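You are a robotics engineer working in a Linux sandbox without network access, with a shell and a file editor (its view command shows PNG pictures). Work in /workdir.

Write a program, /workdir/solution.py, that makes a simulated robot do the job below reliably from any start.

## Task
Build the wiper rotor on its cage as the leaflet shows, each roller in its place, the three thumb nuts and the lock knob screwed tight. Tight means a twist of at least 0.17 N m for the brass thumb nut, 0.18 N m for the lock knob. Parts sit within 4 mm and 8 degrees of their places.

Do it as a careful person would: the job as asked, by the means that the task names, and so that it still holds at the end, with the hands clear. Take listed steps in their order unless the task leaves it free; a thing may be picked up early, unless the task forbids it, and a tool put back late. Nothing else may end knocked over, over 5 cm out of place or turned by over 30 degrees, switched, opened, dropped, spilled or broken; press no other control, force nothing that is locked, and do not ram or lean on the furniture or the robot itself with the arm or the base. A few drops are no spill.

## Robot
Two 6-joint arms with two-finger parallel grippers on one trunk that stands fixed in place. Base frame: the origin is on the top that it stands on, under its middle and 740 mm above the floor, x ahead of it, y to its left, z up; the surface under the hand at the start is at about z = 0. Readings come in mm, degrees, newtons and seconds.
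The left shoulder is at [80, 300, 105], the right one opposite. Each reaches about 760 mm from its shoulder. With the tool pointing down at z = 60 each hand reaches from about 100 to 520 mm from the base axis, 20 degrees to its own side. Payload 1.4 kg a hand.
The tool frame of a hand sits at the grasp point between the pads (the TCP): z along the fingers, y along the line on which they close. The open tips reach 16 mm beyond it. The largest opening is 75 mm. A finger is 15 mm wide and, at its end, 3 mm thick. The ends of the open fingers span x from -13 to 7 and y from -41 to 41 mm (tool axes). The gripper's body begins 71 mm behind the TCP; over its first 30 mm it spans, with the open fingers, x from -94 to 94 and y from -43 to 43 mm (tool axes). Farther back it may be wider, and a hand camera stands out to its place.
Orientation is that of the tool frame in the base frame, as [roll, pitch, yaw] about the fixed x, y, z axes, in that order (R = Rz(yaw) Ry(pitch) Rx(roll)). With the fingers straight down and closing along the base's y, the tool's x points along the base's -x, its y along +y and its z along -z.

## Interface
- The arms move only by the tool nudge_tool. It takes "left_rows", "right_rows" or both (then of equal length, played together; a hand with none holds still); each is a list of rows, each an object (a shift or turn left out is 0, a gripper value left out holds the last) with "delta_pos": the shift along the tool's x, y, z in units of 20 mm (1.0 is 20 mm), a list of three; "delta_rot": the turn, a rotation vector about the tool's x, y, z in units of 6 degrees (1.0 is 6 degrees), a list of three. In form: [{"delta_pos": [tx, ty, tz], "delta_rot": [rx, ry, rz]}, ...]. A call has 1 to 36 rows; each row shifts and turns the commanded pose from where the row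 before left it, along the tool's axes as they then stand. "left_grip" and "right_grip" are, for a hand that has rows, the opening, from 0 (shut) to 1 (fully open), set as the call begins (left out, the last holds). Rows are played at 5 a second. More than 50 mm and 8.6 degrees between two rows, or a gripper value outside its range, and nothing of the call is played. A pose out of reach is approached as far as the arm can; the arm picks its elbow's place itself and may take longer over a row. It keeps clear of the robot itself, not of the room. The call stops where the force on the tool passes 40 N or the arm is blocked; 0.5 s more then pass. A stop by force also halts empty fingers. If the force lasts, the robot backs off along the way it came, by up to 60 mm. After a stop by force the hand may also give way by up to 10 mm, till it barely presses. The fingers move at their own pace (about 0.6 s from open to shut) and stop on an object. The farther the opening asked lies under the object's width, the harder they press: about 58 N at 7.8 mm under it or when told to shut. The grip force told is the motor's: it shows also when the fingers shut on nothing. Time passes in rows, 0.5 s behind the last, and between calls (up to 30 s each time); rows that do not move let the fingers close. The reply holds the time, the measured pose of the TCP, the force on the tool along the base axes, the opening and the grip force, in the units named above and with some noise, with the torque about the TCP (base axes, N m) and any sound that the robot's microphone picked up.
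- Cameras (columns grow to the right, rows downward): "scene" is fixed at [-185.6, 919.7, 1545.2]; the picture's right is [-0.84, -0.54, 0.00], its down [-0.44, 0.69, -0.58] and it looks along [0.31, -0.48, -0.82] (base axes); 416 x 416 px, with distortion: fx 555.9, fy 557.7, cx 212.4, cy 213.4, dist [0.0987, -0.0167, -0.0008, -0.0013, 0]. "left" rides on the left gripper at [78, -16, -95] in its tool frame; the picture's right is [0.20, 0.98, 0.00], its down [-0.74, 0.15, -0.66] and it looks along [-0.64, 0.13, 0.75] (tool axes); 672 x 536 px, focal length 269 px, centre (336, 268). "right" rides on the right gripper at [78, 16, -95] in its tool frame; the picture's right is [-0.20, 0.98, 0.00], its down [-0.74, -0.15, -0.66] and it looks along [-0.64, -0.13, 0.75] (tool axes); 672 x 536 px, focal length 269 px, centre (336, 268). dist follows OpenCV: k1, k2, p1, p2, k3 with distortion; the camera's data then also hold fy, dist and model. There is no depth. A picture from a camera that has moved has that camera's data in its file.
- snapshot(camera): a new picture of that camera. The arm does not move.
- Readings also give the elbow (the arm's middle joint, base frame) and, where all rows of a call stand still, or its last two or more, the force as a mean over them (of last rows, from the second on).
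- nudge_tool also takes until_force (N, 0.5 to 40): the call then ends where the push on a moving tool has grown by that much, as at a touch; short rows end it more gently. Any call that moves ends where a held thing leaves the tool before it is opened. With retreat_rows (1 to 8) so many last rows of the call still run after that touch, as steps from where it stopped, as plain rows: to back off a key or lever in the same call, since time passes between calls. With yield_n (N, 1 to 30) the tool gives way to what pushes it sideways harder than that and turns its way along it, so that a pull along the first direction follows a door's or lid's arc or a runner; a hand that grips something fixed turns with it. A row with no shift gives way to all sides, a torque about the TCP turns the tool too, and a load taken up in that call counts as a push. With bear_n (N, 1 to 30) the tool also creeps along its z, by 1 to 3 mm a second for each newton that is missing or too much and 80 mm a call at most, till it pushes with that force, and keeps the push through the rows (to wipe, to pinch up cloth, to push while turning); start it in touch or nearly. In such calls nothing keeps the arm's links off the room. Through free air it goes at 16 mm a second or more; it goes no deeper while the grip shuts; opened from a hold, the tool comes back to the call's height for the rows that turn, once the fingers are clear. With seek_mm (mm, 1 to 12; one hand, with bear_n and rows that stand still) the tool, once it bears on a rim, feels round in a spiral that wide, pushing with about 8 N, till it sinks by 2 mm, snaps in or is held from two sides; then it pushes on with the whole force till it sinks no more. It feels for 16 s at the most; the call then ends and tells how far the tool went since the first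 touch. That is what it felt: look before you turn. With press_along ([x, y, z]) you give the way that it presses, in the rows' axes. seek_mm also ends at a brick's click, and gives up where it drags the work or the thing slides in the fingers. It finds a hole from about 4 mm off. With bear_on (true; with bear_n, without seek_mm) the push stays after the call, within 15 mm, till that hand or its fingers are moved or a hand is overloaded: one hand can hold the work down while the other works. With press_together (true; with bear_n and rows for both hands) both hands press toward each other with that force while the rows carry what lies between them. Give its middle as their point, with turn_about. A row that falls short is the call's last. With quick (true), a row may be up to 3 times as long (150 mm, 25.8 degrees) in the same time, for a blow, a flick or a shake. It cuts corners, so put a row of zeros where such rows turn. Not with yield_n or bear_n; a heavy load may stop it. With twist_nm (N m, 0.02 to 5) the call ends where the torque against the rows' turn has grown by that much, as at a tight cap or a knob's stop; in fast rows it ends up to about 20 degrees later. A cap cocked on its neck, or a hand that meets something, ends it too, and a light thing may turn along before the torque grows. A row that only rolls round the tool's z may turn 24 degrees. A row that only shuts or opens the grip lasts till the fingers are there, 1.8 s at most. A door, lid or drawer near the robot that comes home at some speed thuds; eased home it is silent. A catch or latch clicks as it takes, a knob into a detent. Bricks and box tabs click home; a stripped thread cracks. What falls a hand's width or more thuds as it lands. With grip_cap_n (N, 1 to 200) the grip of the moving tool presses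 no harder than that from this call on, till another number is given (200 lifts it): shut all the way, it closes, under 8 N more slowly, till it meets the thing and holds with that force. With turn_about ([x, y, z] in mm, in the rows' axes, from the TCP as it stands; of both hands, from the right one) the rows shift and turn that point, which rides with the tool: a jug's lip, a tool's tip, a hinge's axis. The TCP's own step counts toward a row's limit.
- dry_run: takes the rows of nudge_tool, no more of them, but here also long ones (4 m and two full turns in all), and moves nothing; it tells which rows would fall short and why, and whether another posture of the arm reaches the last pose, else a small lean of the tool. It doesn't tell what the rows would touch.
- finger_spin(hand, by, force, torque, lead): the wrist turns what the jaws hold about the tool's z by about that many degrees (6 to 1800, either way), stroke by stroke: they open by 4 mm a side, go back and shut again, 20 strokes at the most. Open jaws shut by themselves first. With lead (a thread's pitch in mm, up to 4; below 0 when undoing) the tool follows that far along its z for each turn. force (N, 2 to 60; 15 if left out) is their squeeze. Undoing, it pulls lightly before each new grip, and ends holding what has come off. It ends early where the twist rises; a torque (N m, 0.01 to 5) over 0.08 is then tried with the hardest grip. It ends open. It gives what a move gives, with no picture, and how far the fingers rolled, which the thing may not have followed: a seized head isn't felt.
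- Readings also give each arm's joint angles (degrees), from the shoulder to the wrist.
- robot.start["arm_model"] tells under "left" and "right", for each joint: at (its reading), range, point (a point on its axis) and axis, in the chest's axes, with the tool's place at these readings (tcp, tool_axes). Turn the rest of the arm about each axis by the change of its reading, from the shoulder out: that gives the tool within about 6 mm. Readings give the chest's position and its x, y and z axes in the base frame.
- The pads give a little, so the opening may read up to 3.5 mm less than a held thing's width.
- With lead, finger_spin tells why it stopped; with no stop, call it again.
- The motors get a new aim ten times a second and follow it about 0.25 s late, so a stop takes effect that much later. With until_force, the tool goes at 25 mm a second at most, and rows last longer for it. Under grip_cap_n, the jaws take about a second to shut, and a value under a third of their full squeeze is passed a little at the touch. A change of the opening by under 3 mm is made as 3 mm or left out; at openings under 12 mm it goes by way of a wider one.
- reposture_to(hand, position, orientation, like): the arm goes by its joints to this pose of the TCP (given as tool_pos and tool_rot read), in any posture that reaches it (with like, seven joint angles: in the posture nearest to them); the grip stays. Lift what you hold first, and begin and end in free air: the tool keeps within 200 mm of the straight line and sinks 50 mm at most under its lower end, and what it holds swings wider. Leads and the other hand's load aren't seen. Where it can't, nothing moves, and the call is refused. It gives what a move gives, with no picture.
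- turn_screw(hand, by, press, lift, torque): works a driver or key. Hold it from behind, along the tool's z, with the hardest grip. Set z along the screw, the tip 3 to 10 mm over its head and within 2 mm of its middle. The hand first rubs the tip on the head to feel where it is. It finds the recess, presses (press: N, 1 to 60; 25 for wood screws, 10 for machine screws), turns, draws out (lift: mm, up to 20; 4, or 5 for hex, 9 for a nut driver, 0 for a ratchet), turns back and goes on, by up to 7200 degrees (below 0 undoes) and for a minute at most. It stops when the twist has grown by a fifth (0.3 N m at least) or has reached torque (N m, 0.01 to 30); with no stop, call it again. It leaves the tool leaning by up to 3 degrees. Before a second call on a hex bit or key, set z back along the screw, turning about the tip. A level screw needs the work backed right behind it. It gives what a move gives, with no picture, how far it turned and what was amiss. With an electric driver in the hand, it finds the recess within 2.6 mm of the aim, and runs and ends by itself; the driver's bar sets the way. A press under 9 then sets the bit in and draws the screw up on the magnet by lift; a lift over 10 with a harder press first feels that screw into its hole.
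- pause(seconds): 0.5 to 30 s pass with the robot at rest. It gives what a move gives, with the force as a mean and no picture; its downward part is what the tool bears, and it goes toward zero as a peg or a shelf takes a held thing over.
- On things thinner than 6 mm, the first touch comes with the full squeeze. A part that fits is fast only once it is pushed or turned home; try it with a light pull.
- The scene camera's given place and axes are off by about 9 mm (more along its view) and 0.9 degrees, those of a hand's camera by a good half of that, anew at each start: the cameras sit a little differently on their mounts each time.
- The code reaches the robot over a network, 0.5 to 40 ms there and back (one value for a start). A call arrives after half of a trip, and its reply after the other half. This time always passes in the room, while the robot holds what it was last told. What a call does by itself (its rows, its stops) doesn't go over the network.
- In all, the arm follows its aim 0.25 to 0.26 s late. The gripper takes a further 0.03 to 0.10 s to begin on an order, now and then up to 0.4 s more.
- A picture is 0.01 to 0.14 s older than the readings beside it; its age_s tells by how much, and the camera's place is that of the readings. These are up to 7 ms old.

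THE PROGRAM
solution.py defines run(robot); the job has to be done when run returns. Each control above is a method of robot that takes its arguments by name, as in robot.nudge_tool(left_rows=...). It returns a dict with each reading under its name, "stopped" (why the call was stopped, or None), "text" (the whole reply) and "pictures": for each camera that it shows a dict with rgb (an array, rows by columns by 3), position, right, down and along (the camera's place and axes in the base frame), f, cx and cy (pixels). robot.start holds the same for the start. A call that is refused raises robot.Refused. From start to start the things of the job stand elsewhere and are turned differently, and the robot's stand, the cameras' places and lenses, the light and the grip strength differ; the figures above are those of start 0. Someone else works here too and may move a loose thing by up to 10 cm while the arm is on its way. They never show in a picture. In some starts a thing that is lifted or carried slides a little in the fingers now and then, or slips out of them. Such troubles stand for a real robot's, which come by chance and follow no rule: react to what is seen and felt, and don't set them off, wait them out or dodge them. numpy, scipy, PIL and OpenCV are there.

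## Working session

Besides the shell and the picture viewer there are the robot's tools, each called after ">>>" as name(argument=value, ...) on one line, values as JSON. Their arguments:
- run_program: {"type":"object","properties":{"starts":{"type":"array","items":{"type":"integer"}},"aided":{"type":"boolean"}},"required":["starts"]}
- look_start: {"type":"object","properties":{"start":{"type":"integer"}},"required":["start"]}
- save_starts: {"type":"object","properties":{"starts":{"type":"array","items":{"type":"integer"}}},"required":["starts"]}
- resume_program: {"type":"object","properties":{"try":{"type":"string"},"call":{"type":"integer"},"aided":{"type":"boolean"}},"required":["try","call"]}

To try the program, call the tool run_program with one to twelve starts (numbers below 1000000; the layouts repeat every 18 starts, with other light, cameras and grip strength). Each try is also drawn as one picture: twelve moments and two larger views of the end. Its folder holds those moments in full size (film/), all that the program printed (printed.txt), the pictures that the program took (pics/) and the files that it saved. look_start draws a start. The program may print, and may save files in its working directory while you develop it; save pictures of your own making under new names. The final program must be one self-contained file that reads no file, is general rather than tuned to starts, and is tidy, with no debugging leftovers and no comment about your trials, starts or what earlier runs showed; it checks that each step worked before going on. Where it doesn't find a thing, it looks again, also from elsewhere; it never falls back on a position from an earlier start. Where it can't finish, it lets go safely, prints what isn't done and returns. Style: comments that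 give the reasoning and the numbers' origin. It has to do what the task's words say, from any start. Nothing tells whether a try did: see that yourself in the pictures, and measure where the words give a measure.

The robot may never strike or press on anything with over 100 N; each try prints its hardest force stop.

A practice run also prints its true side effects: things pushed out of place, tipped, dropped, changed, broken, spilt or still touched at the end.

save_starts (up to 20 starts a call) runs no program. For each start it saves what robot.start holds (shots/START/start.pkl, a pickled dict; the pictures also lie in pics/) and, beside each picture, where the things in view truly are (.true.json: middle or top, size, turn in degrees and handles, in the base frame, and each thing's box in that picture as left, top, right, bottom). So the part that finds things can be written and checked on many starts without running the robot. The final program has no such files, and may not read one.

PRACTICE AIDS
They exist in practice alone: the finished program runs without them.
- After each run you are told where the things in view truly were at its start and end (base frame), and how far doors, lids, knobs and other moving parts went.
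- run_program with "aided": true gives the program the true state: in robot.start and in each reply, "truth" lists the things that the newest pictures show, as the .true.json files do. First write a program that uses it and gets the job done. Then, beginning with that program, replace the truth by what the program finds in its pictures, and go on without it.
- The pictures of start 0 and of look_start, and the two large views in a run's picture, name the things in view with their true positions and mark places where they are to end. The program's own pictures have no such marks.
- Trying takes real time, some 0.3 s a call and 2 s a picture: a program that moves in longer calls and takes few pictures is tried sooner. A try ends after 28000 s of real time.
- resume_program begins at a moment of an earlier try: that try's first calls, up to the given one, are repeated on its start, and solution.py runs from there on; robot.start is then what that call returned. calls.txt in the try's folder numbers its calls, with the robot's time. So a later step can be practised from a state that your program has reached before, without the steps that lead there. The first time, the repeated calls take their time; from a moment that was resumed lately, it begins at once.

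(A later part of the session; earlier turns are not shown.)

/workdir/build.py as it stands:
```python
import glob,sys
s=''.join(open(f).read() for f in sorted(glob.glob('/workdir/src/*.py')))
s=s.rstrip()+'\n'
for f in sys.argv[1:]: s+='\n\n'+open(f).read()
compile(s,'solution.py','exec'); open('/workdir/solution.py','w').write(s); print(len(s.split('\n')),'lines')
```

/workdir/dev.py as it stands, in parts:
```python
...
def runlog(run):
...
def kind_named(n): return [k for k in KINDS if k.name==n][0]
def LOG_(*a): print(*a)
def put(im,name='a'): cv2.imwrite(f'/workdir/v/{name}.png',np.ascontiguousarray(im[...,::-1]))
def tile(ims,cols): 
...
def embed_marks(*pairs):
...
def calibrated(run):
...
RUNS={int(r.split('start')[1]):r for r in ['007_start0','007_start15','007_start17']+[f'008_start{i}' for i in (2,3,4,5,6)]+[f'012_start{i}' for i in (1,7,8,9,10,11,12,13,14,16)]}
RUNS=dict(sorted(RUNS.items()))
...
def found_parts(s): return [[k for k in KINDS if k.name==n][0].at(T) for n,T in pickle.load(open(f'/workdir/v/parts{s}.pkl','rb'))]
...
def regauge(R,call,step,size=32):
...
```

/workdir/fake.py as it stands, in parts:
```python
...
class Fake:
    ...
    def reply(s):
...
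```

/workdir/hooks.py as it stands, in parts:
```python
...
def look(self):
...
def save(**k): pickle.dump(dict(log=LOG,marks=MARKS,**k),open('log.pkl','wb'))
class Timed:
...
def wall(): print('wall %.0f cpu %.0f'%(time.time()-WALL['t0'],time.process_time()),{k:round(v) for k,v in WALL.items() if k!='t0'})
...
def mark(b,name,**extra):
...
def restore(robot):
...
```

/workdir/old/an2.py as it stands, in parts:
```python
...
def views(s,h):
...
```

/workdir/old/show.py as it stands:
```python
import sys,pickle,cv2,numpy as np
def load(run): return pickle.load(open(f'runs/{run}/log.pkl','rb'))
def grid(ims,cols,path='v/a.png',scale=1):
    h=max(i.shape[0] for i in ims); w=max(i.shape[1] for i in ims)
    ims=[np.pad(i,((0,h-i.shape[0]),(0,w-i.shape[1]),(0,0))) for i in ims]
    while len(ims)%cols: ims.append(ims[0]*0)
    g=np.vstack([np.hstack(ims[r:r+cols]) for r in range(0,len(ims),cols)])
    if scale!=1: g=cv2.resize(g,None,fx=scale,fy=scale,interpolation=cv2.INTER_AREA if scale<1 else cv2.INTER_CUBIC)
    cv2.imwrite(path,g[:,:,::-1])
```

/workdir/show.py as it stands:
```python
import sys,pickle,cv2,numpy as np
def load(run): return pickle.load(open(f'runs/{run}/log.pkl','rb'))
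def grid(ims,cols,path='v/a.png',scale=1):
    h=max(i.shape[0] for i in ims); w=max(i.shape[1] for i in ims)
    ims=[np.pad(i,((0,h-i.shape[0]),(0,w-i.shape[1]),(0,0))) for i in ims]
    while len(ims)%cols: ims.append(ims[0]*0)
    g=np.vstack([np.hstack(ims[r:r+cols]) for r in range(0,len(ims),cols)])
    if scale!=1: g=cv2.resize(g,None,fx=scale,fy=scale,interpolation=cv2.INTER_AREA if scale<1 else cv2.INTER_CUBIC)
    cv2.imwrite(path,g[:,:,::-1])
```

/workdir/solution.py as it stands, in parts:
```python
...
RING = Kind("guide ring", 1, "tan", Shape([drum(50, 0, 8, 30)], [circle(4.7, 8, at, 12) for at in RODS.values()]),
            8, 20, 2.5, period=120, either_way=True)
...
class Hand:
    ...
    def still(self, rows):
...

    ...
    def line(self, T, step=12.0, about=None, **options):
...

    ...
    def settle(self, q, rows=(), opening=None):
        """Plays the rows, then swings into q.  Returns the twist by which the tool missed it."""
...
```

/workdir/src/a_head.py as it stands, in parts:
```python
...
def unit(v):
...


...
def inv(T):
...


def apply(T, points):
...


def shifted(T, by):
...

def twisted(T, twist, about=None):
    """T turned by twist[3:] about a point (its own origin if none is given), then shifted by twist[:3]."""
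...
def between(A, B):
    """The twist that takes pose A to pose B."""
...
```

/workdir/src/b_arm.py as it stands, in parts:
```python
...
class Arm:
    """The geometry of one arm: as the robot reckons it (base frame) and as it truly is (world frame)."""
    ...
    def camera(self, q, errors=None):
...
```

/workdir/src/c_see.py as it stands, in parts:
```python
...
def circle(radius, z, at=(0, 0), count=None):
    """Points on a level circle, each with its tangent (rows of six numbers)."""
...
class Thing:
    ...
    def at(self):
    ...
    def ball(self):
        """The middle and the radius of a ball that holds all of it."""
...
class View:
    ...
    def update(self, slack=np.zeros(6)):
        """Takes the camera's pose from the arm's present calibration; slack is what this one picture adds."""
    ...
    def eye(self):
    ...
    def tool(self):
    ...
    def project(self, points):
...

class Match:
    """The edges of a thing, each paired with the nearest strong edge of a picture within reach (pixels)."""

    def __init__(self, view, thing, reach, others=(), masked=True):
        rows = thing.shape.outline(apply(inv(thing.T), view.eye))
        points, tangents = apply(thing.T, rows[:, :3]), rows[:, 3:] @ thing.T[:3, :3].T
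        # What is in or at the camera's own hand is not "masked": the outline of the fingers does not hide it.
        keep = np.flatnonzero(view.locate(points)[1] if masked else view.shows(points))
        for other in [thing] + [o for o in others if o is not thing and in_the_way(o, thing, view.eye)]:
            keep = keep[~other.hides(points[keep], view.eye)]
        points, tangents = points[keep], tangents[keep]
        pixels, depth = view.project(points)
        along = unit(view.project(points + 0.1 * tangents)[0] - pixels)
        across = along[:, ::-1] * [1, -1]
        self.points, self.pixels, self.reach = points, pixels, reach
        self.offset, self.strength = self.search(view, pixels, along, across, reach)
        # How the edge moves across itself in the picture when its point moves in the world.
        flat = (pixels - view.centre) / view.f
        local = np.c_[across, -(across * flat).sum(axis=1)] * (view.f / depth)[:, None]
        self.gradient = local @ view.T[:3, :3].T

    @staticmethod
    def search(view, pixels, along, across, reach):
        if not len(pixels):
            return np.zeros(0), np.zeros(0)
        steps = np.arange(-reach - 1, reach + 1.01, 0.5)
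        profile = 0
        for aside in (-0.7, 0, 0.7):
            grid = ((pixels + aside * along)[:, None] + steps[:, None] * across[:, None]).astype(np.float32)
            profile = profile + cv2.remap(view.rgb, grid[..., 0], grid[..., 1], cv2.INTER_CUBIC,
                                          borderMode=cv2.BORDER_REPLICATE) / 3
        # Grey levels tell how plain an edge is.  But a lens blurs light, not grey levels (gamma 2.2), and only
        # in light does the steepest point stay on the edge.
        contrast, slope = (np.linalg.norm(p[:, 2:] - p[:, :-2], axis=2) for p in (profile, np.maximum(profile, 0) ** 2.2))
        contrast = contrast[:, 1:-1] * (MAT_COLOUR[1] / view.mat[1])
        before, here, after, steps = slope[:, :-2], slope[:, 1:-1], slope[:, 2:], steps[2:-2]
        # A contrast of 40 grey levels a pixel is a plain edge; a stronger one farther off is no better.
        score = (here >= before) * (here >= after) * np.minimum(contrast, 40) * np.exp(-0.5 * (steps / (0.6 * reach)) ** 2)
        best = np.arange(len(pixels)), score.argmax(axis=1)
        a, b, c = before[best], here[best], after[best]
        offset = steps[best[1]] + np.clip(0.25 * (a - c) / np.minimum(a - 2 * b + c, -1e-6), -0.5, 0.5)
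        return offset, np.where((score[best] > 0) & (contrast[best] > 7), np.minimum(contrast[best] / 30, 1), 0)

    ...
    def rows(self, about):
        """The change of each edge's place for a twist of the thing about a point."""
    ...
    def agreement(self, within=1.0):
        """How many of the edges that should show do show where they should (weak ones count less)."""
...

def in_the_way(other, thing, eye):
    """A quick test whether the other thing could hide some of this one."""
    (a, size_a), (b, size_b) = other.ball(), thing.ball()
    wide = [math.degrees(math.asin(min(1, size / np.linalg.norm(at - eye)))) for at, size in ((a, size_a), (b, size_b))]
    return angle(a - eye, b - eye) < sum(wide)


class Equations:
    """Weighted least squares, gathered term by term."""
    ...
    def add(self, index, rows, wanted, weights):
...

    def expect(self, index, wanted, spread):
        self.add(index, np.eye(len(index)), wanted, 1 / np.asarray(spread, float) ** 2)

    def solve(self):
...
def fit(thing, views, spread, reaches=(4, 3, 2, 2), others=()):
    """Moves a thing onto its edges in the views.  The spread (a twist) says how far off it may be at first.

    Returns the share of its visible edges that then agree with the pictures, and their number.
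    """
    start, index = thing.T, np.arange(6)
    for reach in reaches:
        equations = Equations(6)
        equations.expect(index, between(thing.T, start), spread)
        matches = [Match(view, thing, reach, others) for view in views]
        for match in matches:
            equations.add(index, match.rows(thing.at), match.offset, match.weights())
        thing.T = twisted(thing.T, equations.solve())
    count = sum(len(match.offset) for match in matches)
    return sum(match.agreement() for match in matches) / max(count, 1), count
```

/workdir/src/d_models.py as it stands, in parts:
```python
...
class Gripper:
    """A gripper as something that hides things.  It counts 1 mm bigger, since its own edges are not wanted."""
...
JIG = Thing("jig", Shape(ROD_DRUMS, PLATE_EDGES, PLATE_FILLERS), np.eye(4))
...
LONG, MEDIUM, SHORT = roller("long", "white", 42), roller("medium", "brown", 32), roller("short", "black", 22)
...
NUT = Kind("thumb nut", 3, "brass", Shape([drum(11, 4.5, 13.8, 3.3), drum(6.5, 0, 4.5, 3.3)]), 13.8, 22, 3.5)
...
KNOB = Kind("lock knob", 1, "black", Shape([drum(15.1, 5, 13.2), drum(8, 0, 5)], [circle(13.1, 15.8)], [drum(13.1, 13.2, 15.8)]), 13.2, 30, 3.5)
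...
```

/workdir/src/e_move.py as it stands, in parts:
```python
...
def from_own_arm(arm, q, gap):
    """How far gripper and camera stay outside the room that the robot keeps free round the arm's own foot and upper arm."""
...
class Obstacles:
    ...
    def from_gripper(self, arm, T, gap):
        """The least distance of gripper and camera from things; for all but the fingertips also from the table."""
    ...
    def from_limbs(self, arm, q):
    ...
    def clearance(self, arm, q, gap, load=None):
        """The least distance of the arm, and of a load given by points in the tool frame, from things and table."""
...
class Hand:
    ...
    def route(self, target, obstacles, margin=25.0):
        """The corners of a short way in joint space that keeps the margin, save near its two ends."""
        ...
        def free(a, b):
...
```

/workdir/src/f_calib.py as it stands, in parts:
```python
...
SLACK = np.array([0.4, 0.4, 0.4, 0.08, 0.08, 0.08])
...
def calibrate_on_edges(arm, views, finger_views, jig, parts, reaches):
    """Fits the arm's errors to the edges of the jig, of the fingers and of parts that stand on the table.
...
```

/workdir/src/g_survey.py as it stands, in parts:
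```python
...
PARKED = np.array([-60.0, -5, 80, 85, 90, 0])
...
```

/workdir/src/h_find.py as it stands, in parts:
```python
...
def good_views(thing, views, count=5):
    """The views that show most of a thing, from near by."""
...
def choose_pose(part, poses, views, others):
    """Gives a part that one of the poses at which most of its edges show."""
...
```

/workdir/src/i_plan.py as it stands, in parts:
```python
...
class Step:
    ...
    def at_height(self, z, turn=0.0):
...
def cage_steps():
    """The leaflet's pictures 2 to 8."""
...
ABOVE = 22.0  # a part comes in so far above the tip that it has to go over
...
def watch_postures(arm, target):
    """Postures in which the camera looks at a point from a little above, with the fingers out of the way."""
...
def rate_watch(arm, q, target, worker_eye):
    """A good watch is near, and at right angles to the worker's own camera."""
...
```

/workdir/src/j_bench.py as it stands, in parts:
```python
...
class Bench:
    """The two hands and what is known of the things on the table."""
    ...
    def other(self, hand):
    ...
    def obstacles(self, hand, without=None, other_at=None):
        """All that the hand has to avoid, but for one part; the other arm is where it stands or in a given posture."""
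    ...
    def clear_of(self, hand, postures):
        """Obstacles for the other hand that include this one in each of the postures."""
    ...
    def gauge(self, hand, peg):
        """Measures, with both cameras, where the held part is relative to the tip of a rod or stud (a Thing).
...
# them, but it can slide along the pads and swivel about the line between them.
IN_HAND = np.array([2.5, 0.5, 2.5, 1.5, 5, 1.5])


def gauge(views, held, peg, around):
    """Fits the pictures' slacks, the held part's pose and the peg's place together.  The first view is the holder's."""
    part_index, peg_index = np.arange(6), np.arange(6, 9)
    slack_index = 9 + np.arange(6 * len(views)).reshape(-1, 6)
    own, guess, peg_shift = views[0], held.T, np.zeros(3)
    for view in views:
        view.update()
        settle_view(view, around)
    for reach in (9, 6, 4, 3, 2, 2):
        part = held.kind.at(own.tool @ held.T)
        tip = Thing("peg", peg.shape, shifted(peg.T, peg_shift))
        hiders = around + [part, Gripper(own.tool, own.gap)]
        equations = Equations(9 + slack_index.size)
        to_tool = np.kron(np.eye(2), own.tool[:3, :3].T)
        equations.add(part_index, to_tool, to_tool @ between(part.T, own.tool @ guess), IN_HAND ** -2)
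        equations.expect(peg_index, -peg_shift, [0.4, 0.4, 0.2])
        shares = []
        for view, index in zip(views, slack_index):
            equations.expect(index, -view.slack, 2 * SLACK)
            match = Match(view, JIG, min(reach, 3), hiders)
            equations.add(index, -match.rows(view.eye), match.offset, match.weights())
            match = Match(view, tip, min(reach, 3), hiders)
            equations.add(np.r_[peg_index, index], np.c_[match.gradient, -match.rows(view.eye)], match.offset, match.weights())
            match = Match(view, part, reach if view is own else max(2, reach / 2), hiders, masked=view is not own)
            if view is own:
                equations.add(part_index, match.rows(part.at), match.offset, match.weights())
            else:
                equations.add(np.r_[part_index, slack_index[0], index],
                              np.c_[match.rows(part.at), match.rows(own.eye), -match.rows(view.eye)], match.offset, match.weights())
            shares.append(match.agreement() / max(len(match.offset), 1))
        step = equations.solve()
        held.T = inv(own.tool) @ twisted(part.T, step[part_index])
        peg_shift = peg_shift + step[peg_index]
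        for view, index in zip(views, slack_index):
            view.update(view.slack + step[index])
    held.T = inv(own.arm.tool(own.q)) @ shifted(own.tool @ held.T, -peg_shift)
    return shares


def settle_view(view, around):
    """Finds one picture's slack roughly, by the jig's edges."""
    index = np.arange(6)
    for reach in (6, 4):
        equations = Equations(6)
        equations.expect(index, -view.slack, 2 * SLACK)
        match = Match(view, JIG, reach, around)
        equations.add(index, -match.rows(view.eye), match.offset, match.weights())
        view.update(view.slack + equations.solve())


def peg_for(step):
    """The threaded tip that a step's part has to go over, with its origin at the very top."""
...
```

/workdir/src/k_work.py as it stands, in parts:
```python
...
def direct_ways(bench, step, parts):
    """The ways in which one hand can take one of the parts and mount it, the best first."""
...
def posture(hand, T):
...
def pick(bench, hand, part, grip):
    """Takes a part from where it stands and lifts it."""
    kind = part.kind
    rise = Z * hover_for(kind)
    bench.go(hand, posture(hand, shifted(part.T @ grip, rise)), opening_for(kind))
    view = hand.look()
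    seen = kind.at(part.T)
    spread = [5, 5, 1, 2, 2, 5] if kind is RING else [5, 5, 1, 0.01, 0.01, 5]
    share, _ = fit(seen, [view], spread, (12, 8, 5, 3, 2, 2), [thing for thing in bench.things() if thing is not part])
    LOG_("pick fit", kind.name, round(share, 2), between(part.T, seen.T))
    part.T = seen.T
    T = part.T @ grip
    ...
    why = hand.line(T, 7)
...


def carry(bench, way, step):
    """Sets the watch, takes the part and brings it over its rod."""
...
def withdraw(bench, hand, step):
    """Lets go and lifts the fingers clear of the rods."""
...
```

View /workdir/v/a.png

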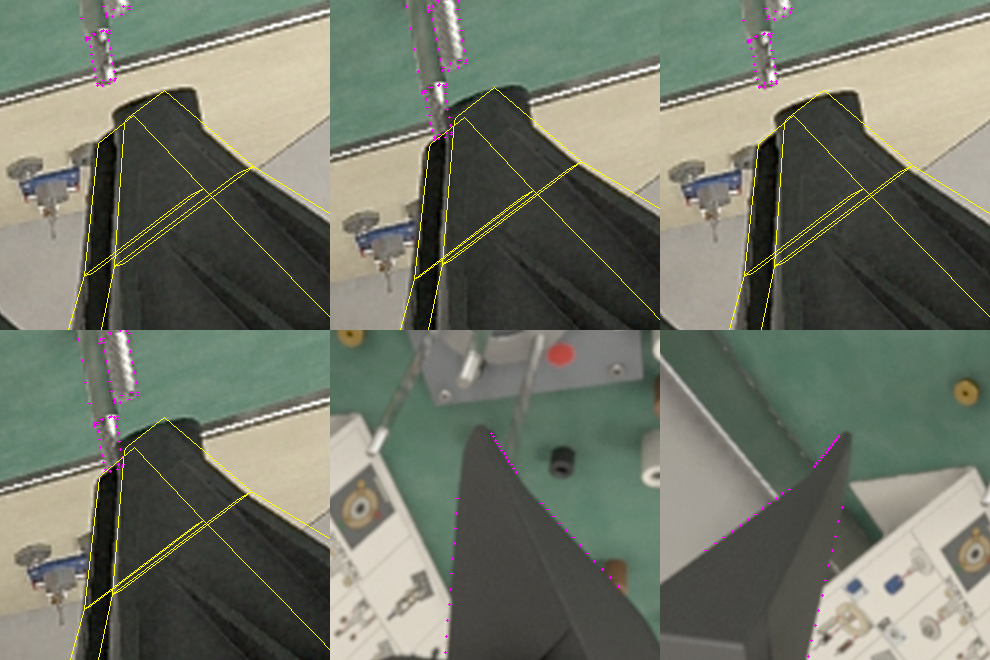

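```bash
cd /workdir && export OMP_NUM_THREADS=1 && cat > t1.py <<'EOF'
exec(open('dev.py').read())
src=open('src/c_see.py').read()
def size(v,p,others):
    "range error that the picture alone gives"
    q=p.kind.at(p.T); fit(q,[v],[5,5,5,.01,.01,5],(3,2,2,2),[o for o in others if o is not p]); d=np.linalg.norm(v.eye-p.at)
    return (np.linalg.norm(v.eye-q.at)/d-1)*100
for s,h in ((15,'left'),(9,'right'),(3,'left'),(1,'right')):
    for g in (1,1.6,2.2):
        exec(src[src.index('class Match'):src.index('def in_the_way')].replace('** 2.2',f'** {g}'))
        A,V=calibrated(RUNS[s]); F=found_parts(s); V=V[h]
        calibrate_on_edges(A[h],V,[v for v in V if v.gap>70],JIG,[],(3,2,2))
        M=[Match(v,JIG,2) for v in V[7:]]
        out=[]
        for k in (LONG,MEDIUM,SHORT,NUT,KNOB):
            e=[size(v,p,F+[JIG]) for p in F if p.kind is k for v in good_views(p,V,2) if np.linalg.norm(v.eye-p.at)<400]
            out.append(np.median(e) if e else 0)
        print(s,h,g,np.array([np.mean([m.agreement(w)/len(m.offset) for m in M]) for w in (.3,.6,1)]),'slack',np.std([v.slack for v in V[7:]],0),'range %',np.array(out))
EOF
python3 t1.py
```

```text
15 left 1 [0.51 0.71 0.83] slack [0.07 0.1  0.05 0.04 0.02 0.02] range % [-1.32  0.77  1.52  0.57  0.  ]
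15 left 1.6 [0.53 0.73 0.84] slack [0.06 0.11 0.05 0.04 0.01 0.01] range % [-0.27  1.03  0.87  1.52  0.  ]
15 left 2.2 [0.49 0.72 0.83] slack [0.05 0.12 0.05 0.04 0.01 0.01] range % [0.48 1.66 0.01 2.32 0.  ]
9 right 1 [0.44 0.7  0.82] slack [0.12 0.14 0.04 0.03 0.02 0.02] range % [-1.01  0.32  1.28  0.77  0.35]
9 right 1.6 [0.48 0.7  0.83] slack [0.11 0.11 0.06 0.02 0.02 0.02] range % [0.09 0.91 1.18 1.65 0.1 ]
9 right 2.2 [0.46 0.69 0.81] slack [0.1  0.09 0.09 0.02 0.02 0.02] range % [ 0.89  1.36  0.94  2.11 -0.15]
3 left 1 [0.56 0.78 0.9 ] slack [0.19 0.13 0.12 0.02 0.04 0.02] range % [-0.42  1.42  0.    0.    0.  ]
3 left 1.6 [0.55 0.79 0.9 ] slack [0.18 0.13 0.12 0.02 0.04 0.02] range % [0.08 1.45 0.   0.   0.  ]
3 left 2.2 [0.52 0.78 0.89] slack [0.17 0.15 0.12 0.03 0.04 0.02] range % [0.79 1.34 0.   0.   0.  ]
1 right 1 [0.64 0.89 0.96] slack [0.14 0.12 0.06 0.03 0.04 0.02] range % [0.39 1.45 0.33 0.   0.13]
1 right 1.6 [0.61 0.88 0.95] slack [0.15 0.12 0.07 0.03 0.04 0.02] range % [ 0.77  1.53  0.08  0.   -0.03]
1 right 2.2 [0.59 0.87 0.95] slack [0.16 0.12 0.07 0.03 0.04 0.02] range % [ 1.08  1.58 -0.15  0.   -0.13]
```

```bash
cd /workdir && export OMP_NUM_THREADS=1 && python3 - <<'EOF'
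p='src/c_see.py'; s=open(p).read()
s=s.replace('''        # Grey levels tell how plain an edge is.  But a lens blurs light, not grey levels (gamma 2.2), and only
        # in light does the steepest point stay on the edge.
''','''        # Grey levels tell how plain an edge is.  But a lens blurs light, not grey levels (gamma 2.2), which moves
        # the steepest point to the dark side; shading on round parts moves it back.  A power of 1.7 suits both.
''').replace('** 2.2))','** 1.7))')
s=s.replace('''        self.gradient = local @ view.T[:3, :3].T
''','''        self.gradient = local @ view.T[:3, :3].T
        self.outward = np.sign((across * (pixels - view.project(thing.ball()[0])[0])).sum(axis=1))
''')
s=s.replace('''    def expect(self, index, wanted, spread):''','''    def add_edges(self, index, rows, match):
        """Blur and shading swell or shrink a thing's whole outline by 0.3 pixels or so; that is left free."""
        weights = match.weights()
        self.add(index, rows, match.offset, weights)
        swell = weights * match.outward
        self.add(index, (swell @ rows)[None], np.array([swell @ match.offset]), -1 / (weights.sum() + 0.3 ** -2))

    def expect(self, index, wanted, spread):''')
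s=s.replace("equations.add(index, match.rows(thing.at), match.offset, match.weights())","equations.add_edges(index, match.rows(thing.at), match)")
open(p,'w').write(s)
p='src/j_bench.py'; s=open(p).read()
s=s[:s.index('def gauge(views')]+'''def gauge(views, held, peg, around):
    """Fits the pictures' slacks, the held part's pose and the peg's place together.  The first view is the holder's."""
    part_index, peg_index = np.arange(6), np.arange(6, 9)
    slack_index = 9 + np.arange(6 * len(views)).reshape(-1, 6)
    own, guess, peg_shift = views[0], held.T, np.zeros(3)
    for view in views:
        settle_view(view, around)
    for count, reach in enumerate((12, 8, 5, 4, 3, 2, 2)):
        part = held.kind.at(own.tool @ held.T)
        tip = Thing("peg", peg.shape, shifted(peg.T, peg_shift))
        hiders = around + [Gripper(own.tool, own.gap)]
        # The holder's camera goes first.  It is poor at distance, so the other one then searches along its line of sight.
        if count == 3 and len(views) > 1:
            sight = unit(part.at - own.eye)
            choose_pose(part, [shifted(part.T, sight * by) for by in sorted(range(-9, 10), key=abs)], views[1:], hiders)
        equations = Equations(9 + slack_index.size)
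        to_tool = np.kron(np.eye(2), own.tool[:3, :3].T)
        equations.add(part_index, to_tool, to_tool @ between(part.T, own.tool @ guess), IN_HAND ** -2)
        equations.expect(peg_index, -peg_shift, [0.4, 0.4, 0.2])
        shares = []
        for view, index in zip(views, slack_index):
            equations.expect(index, -view.slack, 2 * SLACK)
            match = Match(view, JIG, min(reach, 3), hiders + [part])
            equations.add_edges(index, -match.rows(view.eye), match)
            match = Match(view, tip, min(reach, 3), hiders + [part])
            equations.add_edges(np.r_[peg_index, index], np.c_[match.gradient, -match.rows(view.eye)], match)
            match = Match(view, part, reach if view is own else min(reach, 3), hiders, masked=view is not own)
            if view is own:
                equations.add_edges(part_index, match.rows(part.at), match)
            elif count >= 3:
                equations.add_edges(np.r_[part_index, slack_index[0], index],
                                    np.c_[match.rows(part.at), match.rows(own.eye), -match.rows(view.eye)], match)
            shares.append(match.agreement() / max(len(match.offset), 1))
        step = equations.solve()
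        held.T = inv(own.tool) @ twisted(part.T, step[part_index])
        peg_shift = peg_shift + step[peg_index]
        for view, index in zip(views, slack_index):
            view.update(view.slack + step[index])
    held.T = inv(own.arm.tool(own.q)) @ shifted(own.tool @ held.T, -peg_shift)
    return shares


'''+s[s.index('def settle_view'):]
open(p,'w').write(s)
EOF
cat >> dev.py <<'EOF'
class FH(Hand):
    def __init__(s,name,arm,q=PARKED): s.name=name; s.arm=arm; s.q=q.copy(); s.aim=q.copy(); s.lag=np.zeros(6); s.gap=s.opening=75; s.held=None; s.rows=0
    def play(s,goals,opening=None,**k):
        s.q=goals[-1].copy(); s.aim=s.q+s.lag; s.rows+=len(goals)
        if opening is not None: s.gap=s.opening=opening
def bench_at(R,call=None):
    M=R['marks']; S=M[call or min(k for k in M if k!='fixed')]; b=Bench.__new__(Bench); b.hands=[]
    for n,d in zip(('left','right'),S['hands']):
        A=Arm(1 if n=='left' else -1,d['mount']); A.errors,A.placement=d['errors'],d['placement']; h=FH(n,A,d['q']); h.gap=d['gap']; h.opening=d['opening']; b.hands.append(h)
        h.held=kind_named(d['held'][0][0]).at(d['held'][0][1]) if d['held'] else None
    b.base=S['base']; b.fixed=[p/4 for p in M['fixed']]; b.loose,b.mounted=[[kind_named(n).at(T) for n,T in S[k]] for k in ('loose','mounted')]
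    return b
EOF
cat > t1.py <<'EOF'
exec(open('dev.py').read())
S=cage_steps(); ims=[]
R=runlog('013_start0')
for call,i in ((79,0),(82,0),(85,0),(101,1),(104,1),(107,1),(126,2),(129,2),(132,2)): regauge(R,call,S[i])
R=runlog('013_start15')
for call,i in ((93,1),(113,2),(116,2),(119,2)): regauge(R,call,S[i])
import collections
for run in ('013_start0','013_start3'):
    R=runlog(run); b=bench_at(R); print(collections.Counter(p.kind.name for p in b.loose), [p.at.round() for p in b.loose if p.kind is NUT],[len(p) for p in b.fixed])
    print([(l['h'][0],l['call']) for l in R['log']])
for call in (77,97): 
    b=bench_at(R,call); o=b.hands[1]; print(o.q, apply(inv(o.arm.camera(o.q)),S[0].at_height(175)[:3,3]))
EOF
python3 t1.py
```

```text
79 [0.63 0.97] [-2.01 -1.17 22.5 ] [0.48 0.34] [array([ 0.86, -0.01, -0.3 ,  0.01,  0.13, -0.03]), array([-0.37,  0.61,  0.4 , -0.03, -0.02, -0.04])]
82 [0.75 0.98] [1.11 0.41 6.32] [0.12 0.07] [array([ 0.45, -0.16, -0.06, -0.01,  0.16,  0.02]), array([ 0.03,  0.21,  0.07, -0.03,  0.05, -0.04])]
85 [0.74 0.92] [0.25 0.5  8.24] [0.71 0.07] [array([ 0.19,  0.06,  0.21, -0.07,  0.13, -0.03]), array([ 0.3 ,  0.05, -0.12,  0.08,  0.02, -0.06])]
101 [0.53 0.83] [ 4.04  0.82 19.32] [-1.93  4.11] [array([ 0.06,  0.11,  0.41, -0.08,  0.03, -0.05]), array([-0.64, -0.32, -0.72,  0.04, -0.1 , -0.13])]
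104 [0.7  0.95] [-2.38 -0.69  7.95] [-0.45 -0.25] [array([ 0.17,  0.04,  0.07, -0.1 ,  0.08, -0.03]), array([-0.39,  0.14, -0.33,  0.04,  0.02, -0.09])]
107 [0.68 1.  ] [-0.7  -0.2  10.73] [0.13 0.55] [array([ 0.35, -0.05,  0.37, -0.12,  0.06, -0.03]), array([-0.4 ,  0.15, -0.3 ,  0.04,  0.02, -0.1 ])]
126 [0.71 0.62] [ 3.81  2.08 21.94] [-0.67  1.96] [array([ 0.85, -0.19,  0.36, -0.06,  0.1 ,  0.01]), array([-0.77,  0.03, -0.48, -0.09, -0.07, -0.07])]
129 [0.78 1.  ] [-1.99 -2.29  8.26] [-0.87  1.72] [array([-0.03, -0.41,  0.13,  0.04,  0.03, -0.05]), array([-0.64, -0.47, -0.06, -0.03,  0.04, -0.  ])]
132 [0.72 1.  ] [0.26 0.86 8.6 ] [-1.19  0.12] [array([ 0.36, -0.24,  0.41, -0.03,  0.15, -0.01]), array([-0.78, -0.18, -0.02, -0.04,  0.02, -0.03])]
93 [0.62 1.  ] [-1.33  0.4   9.04] [ 0.09 -0.62] [array([ 0.89, -0.47,  0.  ,  0.09,  0.03,  0.06]), array([-0.72,  0.85,  0.46,  0.18,  0.04,  0.15])]
113 [0.4  0.44] [ 5.74 -0.85 21.04] [-0.03  0.12] [array([ 0.59, -0.3 , -0.03, -0.01,  0.04, -0.04]), array([-0.3 ,  0.17,  1.  , -0.08, -0.08,  0.03])]
116 [0.69 0.87] [-4.6   0.06 11.33] [-0.01 -5.38] [array([ 0.16, -0.43, -0.04, -0.03, -0.07, -0.03]), array([-0.12,  0.16,  0.55, -0.03, -0.02,  0.02])]
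119 [0.78 0.7 ] [-4.31  0.87 11.24] [-0.15 -1.25] [array([-0.41, -0.29,  0.08,  0.  , -0.1 , -0.07]), array([-0.17,  0.45,  0.23, -0.01, -0.03,  0.02])]
Counter({'long roller': 4, 'medium roller': 4, 'short roller': 4, 'thumb nut': 3, 'hex coupling': 1, 'drive spider': 1, 'lock knob': 1, 'spreader disc': 1}) [array([ 204., -295.,    0.]), array([-225., -239.,    0.]), array([-187.,  -28.,    0.])] [37053, 2240, 1954, 4609]
[('l', 6), ('l', 8), ('l', 10), ('l', 12), ('l', 14), ('l', 16), ('l', 18), ('l', 20), ('l', 22), ('l', 24), ('l', 26), ('l', 28), ('l', 30), ('l', 32), ('l', 34), ('r', 37), ('r', 39), ('r', 41), ('r', 43), ('r', 45), ('r', 47), ('r', 49), ('r', 51), ('r', 53), ('r', 55), ('r', 57), ('r', 59), ('r', 61), ('r', 63), ('r', 65), ('r', 71), ('r', 78), ('l', 79), ('r', 81), ('l', 82), ('r', 84), ('l', 85), ('l', 89), ('l', 92), ('r', 94), ('r', 100), ('l', 101), ('r', 103), ('l', 104), ('r', 106), ('l', 107), ('l', 111), ('l', 114), ('r', 118), ('r', 125), ('l', 126), ('r', 128), ('l', 129), ('r', 131), ('l', 132), ('l', 136), ('l', 139)]
Counter({'long roller': 4, 'medium roller': 4, 'short roller': 4, 'thumb nut': 2, 'hex coupling': 1, 'lock knob': 1, 'drive spider': 1, 'spreader disc': 1, 'guide ring': 1}) [array([-114., -314.,    0.]), array([-175., -281.,   -0.])] [37092, 2240, 1954, 4609]
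[('l', 6), ('l', 8), ('l', 10), ('l', 12), ('l', 14), ('l', 16), ('l', 18), ('l', 20), ('l', 22), ('l', 24), ('l', 26), ('l', 28), ('l', 30), ('l', 32), ('l', 34), ('r', 37), ('r', 39), ('r', 41), ('r', 43), ('r', 45), ('r', 47), ('r', 49), ('r', 51), ('r', 53), ('r', 55), ('r', 57), ('r', 59), ('r', 61), ('r', 63), ('r', 65), ('l', 70), ('l', 78), ('l', 80), ('l', 82), ('r', 85), ('r', 88), ('l', 91), ('l', 98), ('l', 100), ('l', 102), ('r', 106), ('r', 109), ('l', 112), ('l', 119), ('l', 121), ('l', 123), ('r', 127), ('r', 130)]
[-59.78  -4.95  80.22  84.83  90.04   0.11] [ 342.23 -334.3  -272.46]
[-59.97  -4.58  79.84  84.84  89.88  -0.06] [ 342.49 -335.91 -273.26]
```

```bash
cd /workdir && export OMP_NUM_THREADS=1 && cat > t1.py <<'EOF'
exec(open('dev.py').read())
S=cage_steps(); ims=[]
R=runlog('013_start0')
for call,i in ((79,0),(101,1),(126,2)): ims+=regauge(R,call,S[i])
R=runlog('013_start15')
for call,i in ((113,2),(116,2),(119,2)): ims+=regauge(R,call,S[i])
put(tile(ims,4))
R=runlog('013_start3'); b=bench_at(R); L,Rr=b.hands; step=S[0]
w=direct_ways(b,step,[p for p in b.loose if p.kind is step.kind])[0]; h=w.hand
over=posture(h,step.at_height(step.entry+ABOVE,w.turn)@w.grip); tg=step.at_height(175)[:3,3]; ob=b.clear_of(h,[over])
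rated=sorted([(rate_watch(Rr.arm,q,tg,h.arm.camera(over)[:3,3]),q) for q in watch_postures(Rr.arm,tg)],key=lambda p:-p[0])
for r,q in rated[:8]: print(round(r,2),q,ob.from_gripper(Rr.arm,Rr.arm.tool(q),75),ob.from_limbs(Rr.arm,q),from_own_arm(Rr.arm,q,75),Rr.route(q,b.obstacles(Rr)))
print(b.obstacles(Rr).clearance(Rr.arm,PARKED,75))
P=np.vstack(b.fixed); im=np.zeros((330,540),np.uint8); Pb=apply(inv(b.base),P); o=np.argsort(Pb[:,2]); Pb=Pb[o]
for x,y,z in Pb: cv2.circle(im,(int(270-y/3),int(270-x/3)),1,int(min(255,20+z)),-1)
put(cv2.applyColorMap(cv2.resize(im,None,fx=2,fy=2,interpolation=0),cv2.COLORMAP_TURBO)[...,::-1],'b')
EOF
python3 t1.py | tail -10
```

```text
119 [0.78 0.7 ] [-4.31  0.87 11.24] [-0.15 -1.25] [array([-0.41, -0.29,  0.08,  0.  , -0.1 , -0.07]), array([-0.17,  0.45,  0.23, -0.01, -0.03,  0.02])]
0.93 [ 50.21  19.76  56.72  77.31  71.19 -31.01] -12.259133451492175 -22.832579787159595 99.0 [array([ 50.21,  19.76,  56.72,  77.31,  71.19, -31.01])]
0.93 [ 53.47  19.19  57.93  73.48  78.19 -17.02] -12.820859572178733 -19.120166203609287 99.0 [array([ 53.47,  19.19,  57.93,  73.48,  78.19, -17.02])]
0.93 [ 39.91  18.72  62.86  82.05  52.55 -64.16] -10.481927512720308 18.962059368506317 99.0 [array([ 14.94,  -0.31,  72.27,  77.67,  62.  , -48.09]), array([ 39.91,  18.72,  62.86,  82.05,  52.55, -64.16])]
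0.93 [ 43.68  11.76  72.83  69.52  58.15 -46.59] -9.933092069386088 19.572213906105738 99.0 [array([ 17.77,  -3.44,  76.75,  72.03,  66.2 , -34.91]), array([ 43.68,  11.76,  72.83,  69.52,  58.15, -46.59])]
0.93 [ 48.11   7.78  78.52  60.79  66.13 -30.53] -10.599911730514805 15.861185761452319 99.0 [array([ 21.1 ,  -5.23,  79.31,  68.11,  72.19, -22.86]), array([ 48.11,   7.78,  78.52,  60.79,  66.13, -30.53])]
0.93 [ 52.8    6.56  80.56  55.73  75.61 -16.07] -11.684585219936094 10.9378293404205 99.0 [array([ 52.8 ,   6.56,  80.56,  55.73,  75.61, -16.07])]
0.93 [ 42.81  24.11  50.74  77.63  73.77 -25.84] -13.006981210498225 -9.640023314761006 99.0 [array([ 42.81,  24.11,  50.74,  77.63,  73.77, -25.84])]
0.93 [ 45.57  19.91  57.14  72.99  80.77 -12.56] -13.686246740495733 -13.364106987379753 99.0 [array([ 45.57,  19.91,  57.14,  72.99,  80.77, -12.56])]
62.77562018506232
```

View /workdir/v/a.png

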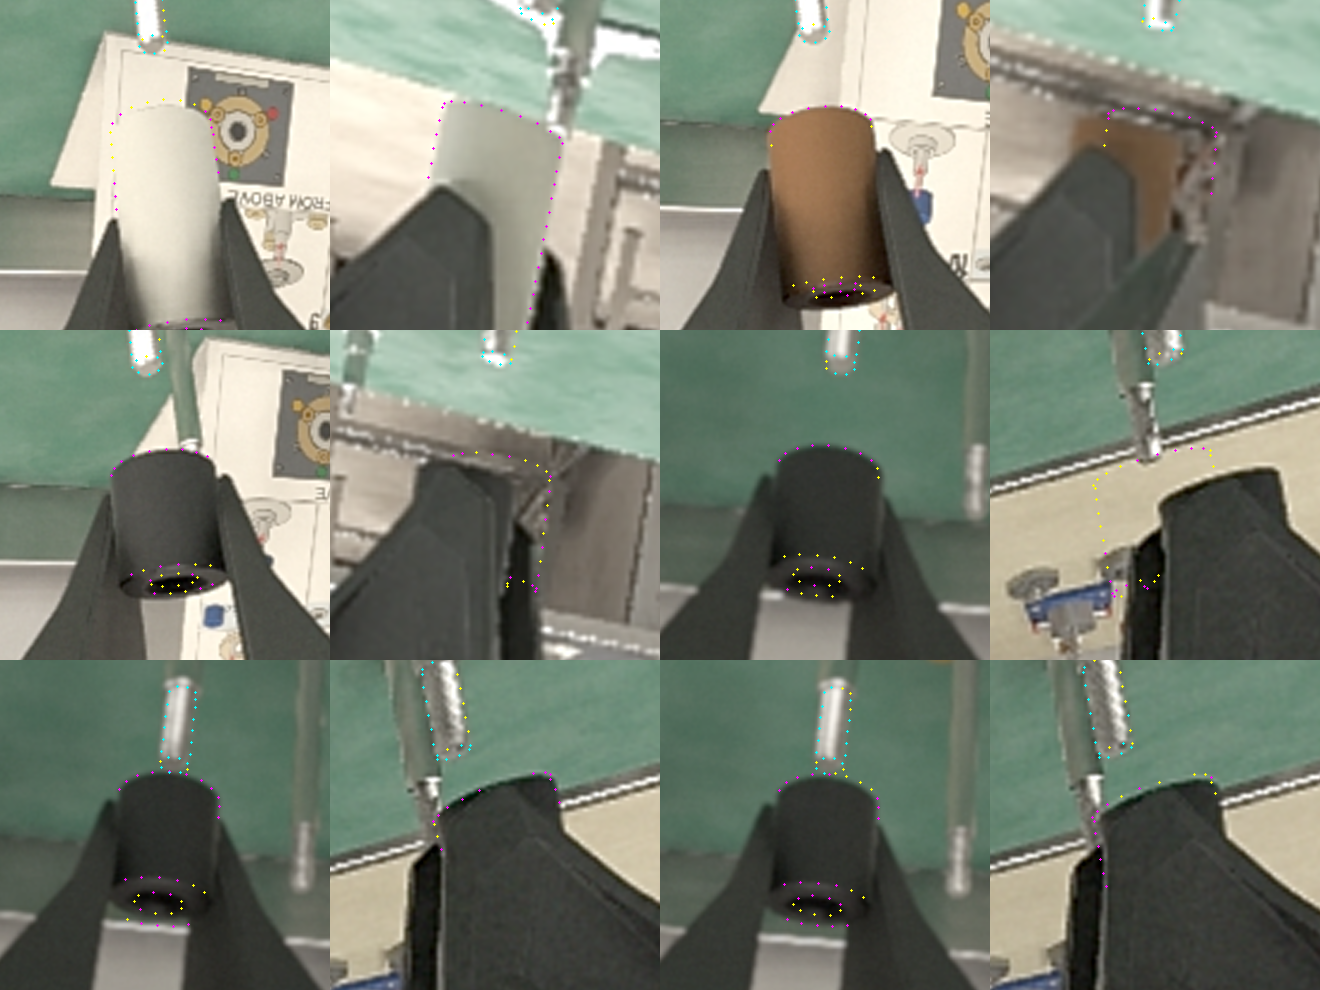

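View /workdir/v/b.png

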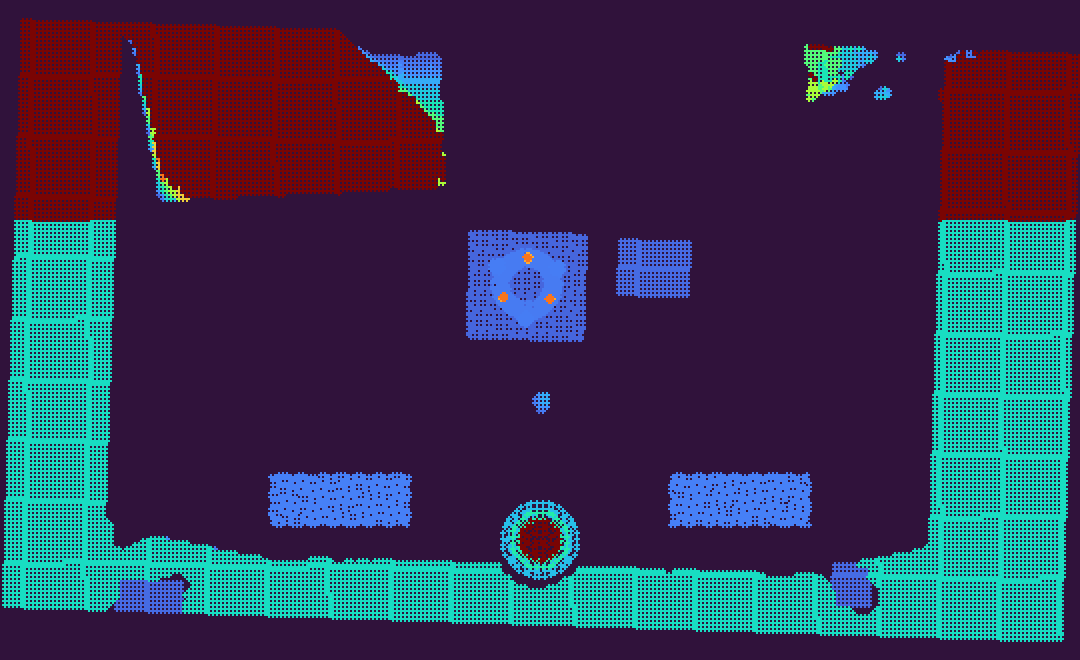

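```bash
cd /workdir && export OMP_NUM_THREADS=1 && python3 - <<'EOF'
p='src/j_bench.py'; s=open(p).read()
s=s.replace('''        # The holder's camera goes first.  It is poor at distance, so the other one then searches along its line of sight.
        if count == 3 and len(views) > 1:
            sight = unit(part.at - own.eye)
            choose_pose(part, [shifted(part.T, sight * by) for by in sorted(range(-9, 10), key=abs)], views[1:], hiders)
''','')
s=s.replace("for count, reach in enumerate((12, 8, 5, 4, 3, 2, 2)):","for reach in (6, 5, 4, 3, 2, 2):").replace("elif count >= 3:","else:")
s=s.replace("IN_HAND = np.array([2.5, 0.5, 2.5, 1.5, 5, 1.5])","IN_HAND = np.array([1.2, 0.4, 1.2, 1, 2, 1])")
open(p,'w').write(s)
p='src/k_work.py'; s=open(p).read()
s=s.replace("""    seen = kind.at(part.T)
    spread = [5, 5, 1, 2, 2, 5] if kind is RING else [5, 5, 1, 0.01, 0.01, 5]""","""    seen = kind.at(part.T)
    spread = [5, 5, 1, 2, 2, 5] if kind is RING else [5, 5, 0.2, 0.01, 0.01, 5]""")
open(p,'w').write(s)
EOF
cat > exp.py <<'EOF'
def err(hand,step,turn):
    W=hand.tool@hand.held.T; e=between(step.at_height(W[2,3],turn),W); e[2]=W[2,3]-step.entry; return e
def tr(name): return [(t['centre'],t['yaw'],t['tilt'],t['foot_top_z']) for t in ROBOT[0].truth or [] if name in t['name'] and t['centre'][2]>100]
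def over(b,step):
    TAG[0]=step.name
    ways=direct_ways(b,step,[p for p in b.loose if p.kind is step.kind])
    w=ways[0]; h=w.hand; LOG_(step.name,h.name,w.rating,w.part.at,w.turn)
    carry(b,w,step); peg=peg_for(step)
    s=b.gauge(h,peg); LOG_('gauge',np.array(s),err(h,step,w.turn))
    for k in range(2):
        m=h.settle(posture(h,step.at_height(step.entry+7,w.turn)@inv(h.held.T))); LOG_(' read',err(h,step,w.turn))
        s=b.gauge(h,peg); LOG_(' gauge',np.array(s),err(h,step,w.turn))
    mark(b,'over',turn=w.turn,hand=h.name)
    return h,w.turn
def run(robot):
    robot=Timed(robot); b,S=restore(robot); steps=cage_steps()
    try:
        step=steps[13]; h,turn=over(b,step); grip=inv(h.held.T)
        for z in (-4,-10,-16,-22):
            why=h.line(step.at_height(step.entry+z,turn)@grip,3); e=err(h,step,turn); LOG_(' down',z,why,e,h.force,h.torque)
            if e[2]>z+6: break
        b.other(h).look(); print(tr('spider'))
        if e[2]>-14:
            down=h.tool[:3,:3].T@-Z
            h.play(h.still(4),bear_n=10,seek_mm=4,press_along=down.tolist()); LOG_('seek',err(h,step,turn),h.force); print(h.reply['text'])
            h.aim=h.q.copy()
        withdraw(b,h,step); b.mounted.append(step.kind.at(step.seat)); b.other(h).look(); print(tr('spider')); mark(b,'done')
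        step=steps[14]; h,turn=over(b,step); grip=inv(h.held.T)
        for z in (-3,-6,-9):
            why=h.line(step.at_height(step.entry+z,turn)@grip,3); e=err(h,step,turn); LOG_(' down',z,why,e,h.force,h.torque)
            if e[2]>z+4: break
        b.other(h).look(); print(tr('nut')); mark(b,'on',turn=turn,hand=h.name,z=z)
    finally: save(); wall()
EOF
python3 -c "
exec(open('dev.py').read()); embed_marks(('013_start0',139),('013_start15',124),('013_start3',130))" && python3 build.py hooks.py state.py exp.py && ls -la solution.py
```

```text
1692 lines
-rw-r--r-- 1 agent agent 513598 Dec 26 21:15 solution.py
```

>>> resume_program(try="runs/013_start0", call=139, aided=true)

```text
start 0: the program ran to its end; ended at 388 s after 41 calls; force stops 0; side effects: none; picture: runs/014_start0/film.png
truly, at the start (base frame, mm): long roller middle [256.0, 218.0, 21.0], turned 140.0 degrees; short roller middle [345.0, 316.0, 11.0], turned 153.0 degrees; medium roller middle [330.0, 409.0, 16.0], turned 103.0 degrees; short roller middle [213.0, -44.0, 11.0], turned 20.0 degrees; long roller middle [301.0, 263.0, 21.0], turned -12.0 degrees; medium roller middle [132.0, 189.0, 16.0], turned 154.0 degrees; guide ring middle [394.0, -294.0, 15.0], turned -66.0 degrees; medium roller middle [231.0, 34.0, 16.0], turned 15.0 degrees; short roller middle [461.0, 159.0, 11.0], turned 16.0 degrees; medium roller middle [264.0, -26.0, 16.0], turned -12.0 degrees; short roller middle [461.0, 39.0, 11.0], turned 15.0 degrees; long roller middle [400.0, 37.0, 21.0], turned -132.0 degrees; drive spider middle [312.0, -516.0, 37.0], turned 174.0 degrees; spreader disc middle [163.0, -189.0, 7.0], turned -171.0 degrees; hex coupling middle [492.0,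 -68.0, 10.0], turned 35.0 degrees; brass thumb nut middle [578.0, -365.0, 7.0], turned 165.0 degrees
truly, at the end (base frame, mm): long roller middle [256.0, 218.0, 21.0], turned 140.0 degrees; short roller middle [345.0, 316.0, 11.0], turned 153.0 degrees; medium roller middle [330.0, 409.0, 16.0], turned 103.0 degrees; short roller middle [356.0, -105.0, 29.0], turned -11.0 degrees; long roller middle [301.0, 263.0, 21.0], turned -12.0 degrees; guide ring middle [394.0, -294.0, 15.0], turned -66.0 degrees; medium roller middle [415.0, -70.0, 34.0], turned -14.0 degrees; long roller middle [355.0, -36.0, 39.0], turned 123.0 degrees; short roller middle [461.0, 159.0, 11.0], turned 16.0 degrees; short roller middle [461.0, 39.0, 11.0], turned 15.0 degrees; long roller middle [400.0, 37.0, 21.0], turned -132.0 degrees; drive spider middle [385.0, -70.0, 193.0], turned -90.0 degrees; spreader disc middle [163.0, -189.0, 7.0], turned -171.0 degrees; hex coupling middle [492.0, -68.0, 10.0], turned 35.0 degrees; brass thumb nut middle [525.0, -349.0, 7.0], turned 175.0 degrees; brass thumb nut middle [151.0, -309.0, 7.0], turned 162.0 degrees
restored done 139 [2.4, 0.4]
[139 317s] the drive spider on the rods right 4.78 [ -62.28 -437.36    0.  ] 120
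[142 326s] pick fit drive spider 0.84 [ 0.21  0.62  0.18  0.   -0.   -0.04]
[144 330s] down None [ 0.07 -0.49  1.34 -0.03 -0.36 -0.16] [-0.79  0.29 -2.7   0.13 -0.23  0.03] [-0.6 -0.5  0.3]
[145 332s] shut 17.0 [-0.8   0.61 -2.24  0.34 -0.16  0.08] [-0.06 -0.21  1.82]
[146 334s] up None 17.0 [-1.1  0.5 -2.6]
[149 346s] gauge [0.91] [-2.02 -3.71 17.46 -1.4   1.52  0.07]
[150 348s]  read [-1.16 -0.38  5.57 -0.23  0.05 -0.18]
[151 348s]  gauge [0.89] [-1.4  -0.46  5.67 -0.28  0.09 -0.2 ]
[152 350s]  read [ 0.38 -0.87  9.31  0.39  0.21 -0.11]
[153 350s]  gauge [0.92] [ 0.24 -0.84  9.4   0.3   0.18 -0.03]
[153 350s] MARK over
[154 352s]  down -4 None [-0.02 -0.25 -4.61  0.12 -0.14 -0.03] [ 1.4  0.7 -0.8] [0.02 0.02 0.  ]
[155 353s]  down -10 None [  0.52   0.36 -11.99  -0.03  -0.    -0.03] [ 1.5  0.6 -0.4] [-0.02  0.02  0.01]
[156 354s]  down -16 None [  0.14   0.64 -16.48   0.07  -0.33  -0.03] [ 0.1  1.1 -0.9] [-0.04  0.03 -0.01]
[157 355s]  down -22 None [  0.06   0.71 -16.56   0.36  -1.05  -0.04] [ 0.3 -0.6 -1. ] [-0.04  0.02  0.  ]
[([384.0, -70.0, 193.0], -90.0, 1, [156.0, 231.0])]
[([385.0, -70.0, 193.0], -90.0, 0, [156.0, 229.0])]
[161 357s] MARK done
[161 357s] the thumb nut on the green rod right -2.24 [ 204.1  -295.34    0.  ] 0
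[164 370s] pick fit thumb nut 0.0 [0. 0. 0. 0. 0. 0.]
[166 373s] down None [-0.34  0.05  0.6   0.11 -0.08  0.17] [-0.18 -0.57 -0.    0.21 -0.08  0.22] [-0.7  0.7  0. ]
[167 375s] shut 0.0 [ 0.86 -0.41  1.46  0.05 -0.48  0.12] [-1.11 -0.06  0.13]
[168 376s] up None 0.0 [-0.8 -0.3 -0.2]
[171 381s] gauge [0.27 0.3 ] [-0.98  0.22 23.73  0.17 -0.06  0.04]
[172 383s]  read [-0.79  0.29  5.76 -0.08  0.24  0.17]
[174 383s]  gauge [0.3  0.23] [-1.03  0.21  5.55 -0.63 -1.21  0.2 ]
[175 386s]  read [ 0.15 -0.51  8.03  0.22 -0.09 -0.27]
[177 386s]  gauge [0.12 0.28] [-0.86 -0.15  8.93  0.08  1.07 -0.29]
[177 386s] MARK over
[178 387s]  down -3 None [-0.35 -0.09 -0.3   0.25  0.07 -0.03] [ 0.6 -0.4  1.3] [ 0.03  0.03 -0.01]
[179 388s]  down -6 None [-0.39  0.09 -0.38  0.49 -0.33 -0.05] [0.5 0.8 3.9] [0.03 0.06 0.01]
[]
[180 388s] MARK on
wall 105 cpu 7 {'nudge_tool': 84, 'snapshot': 15}
```

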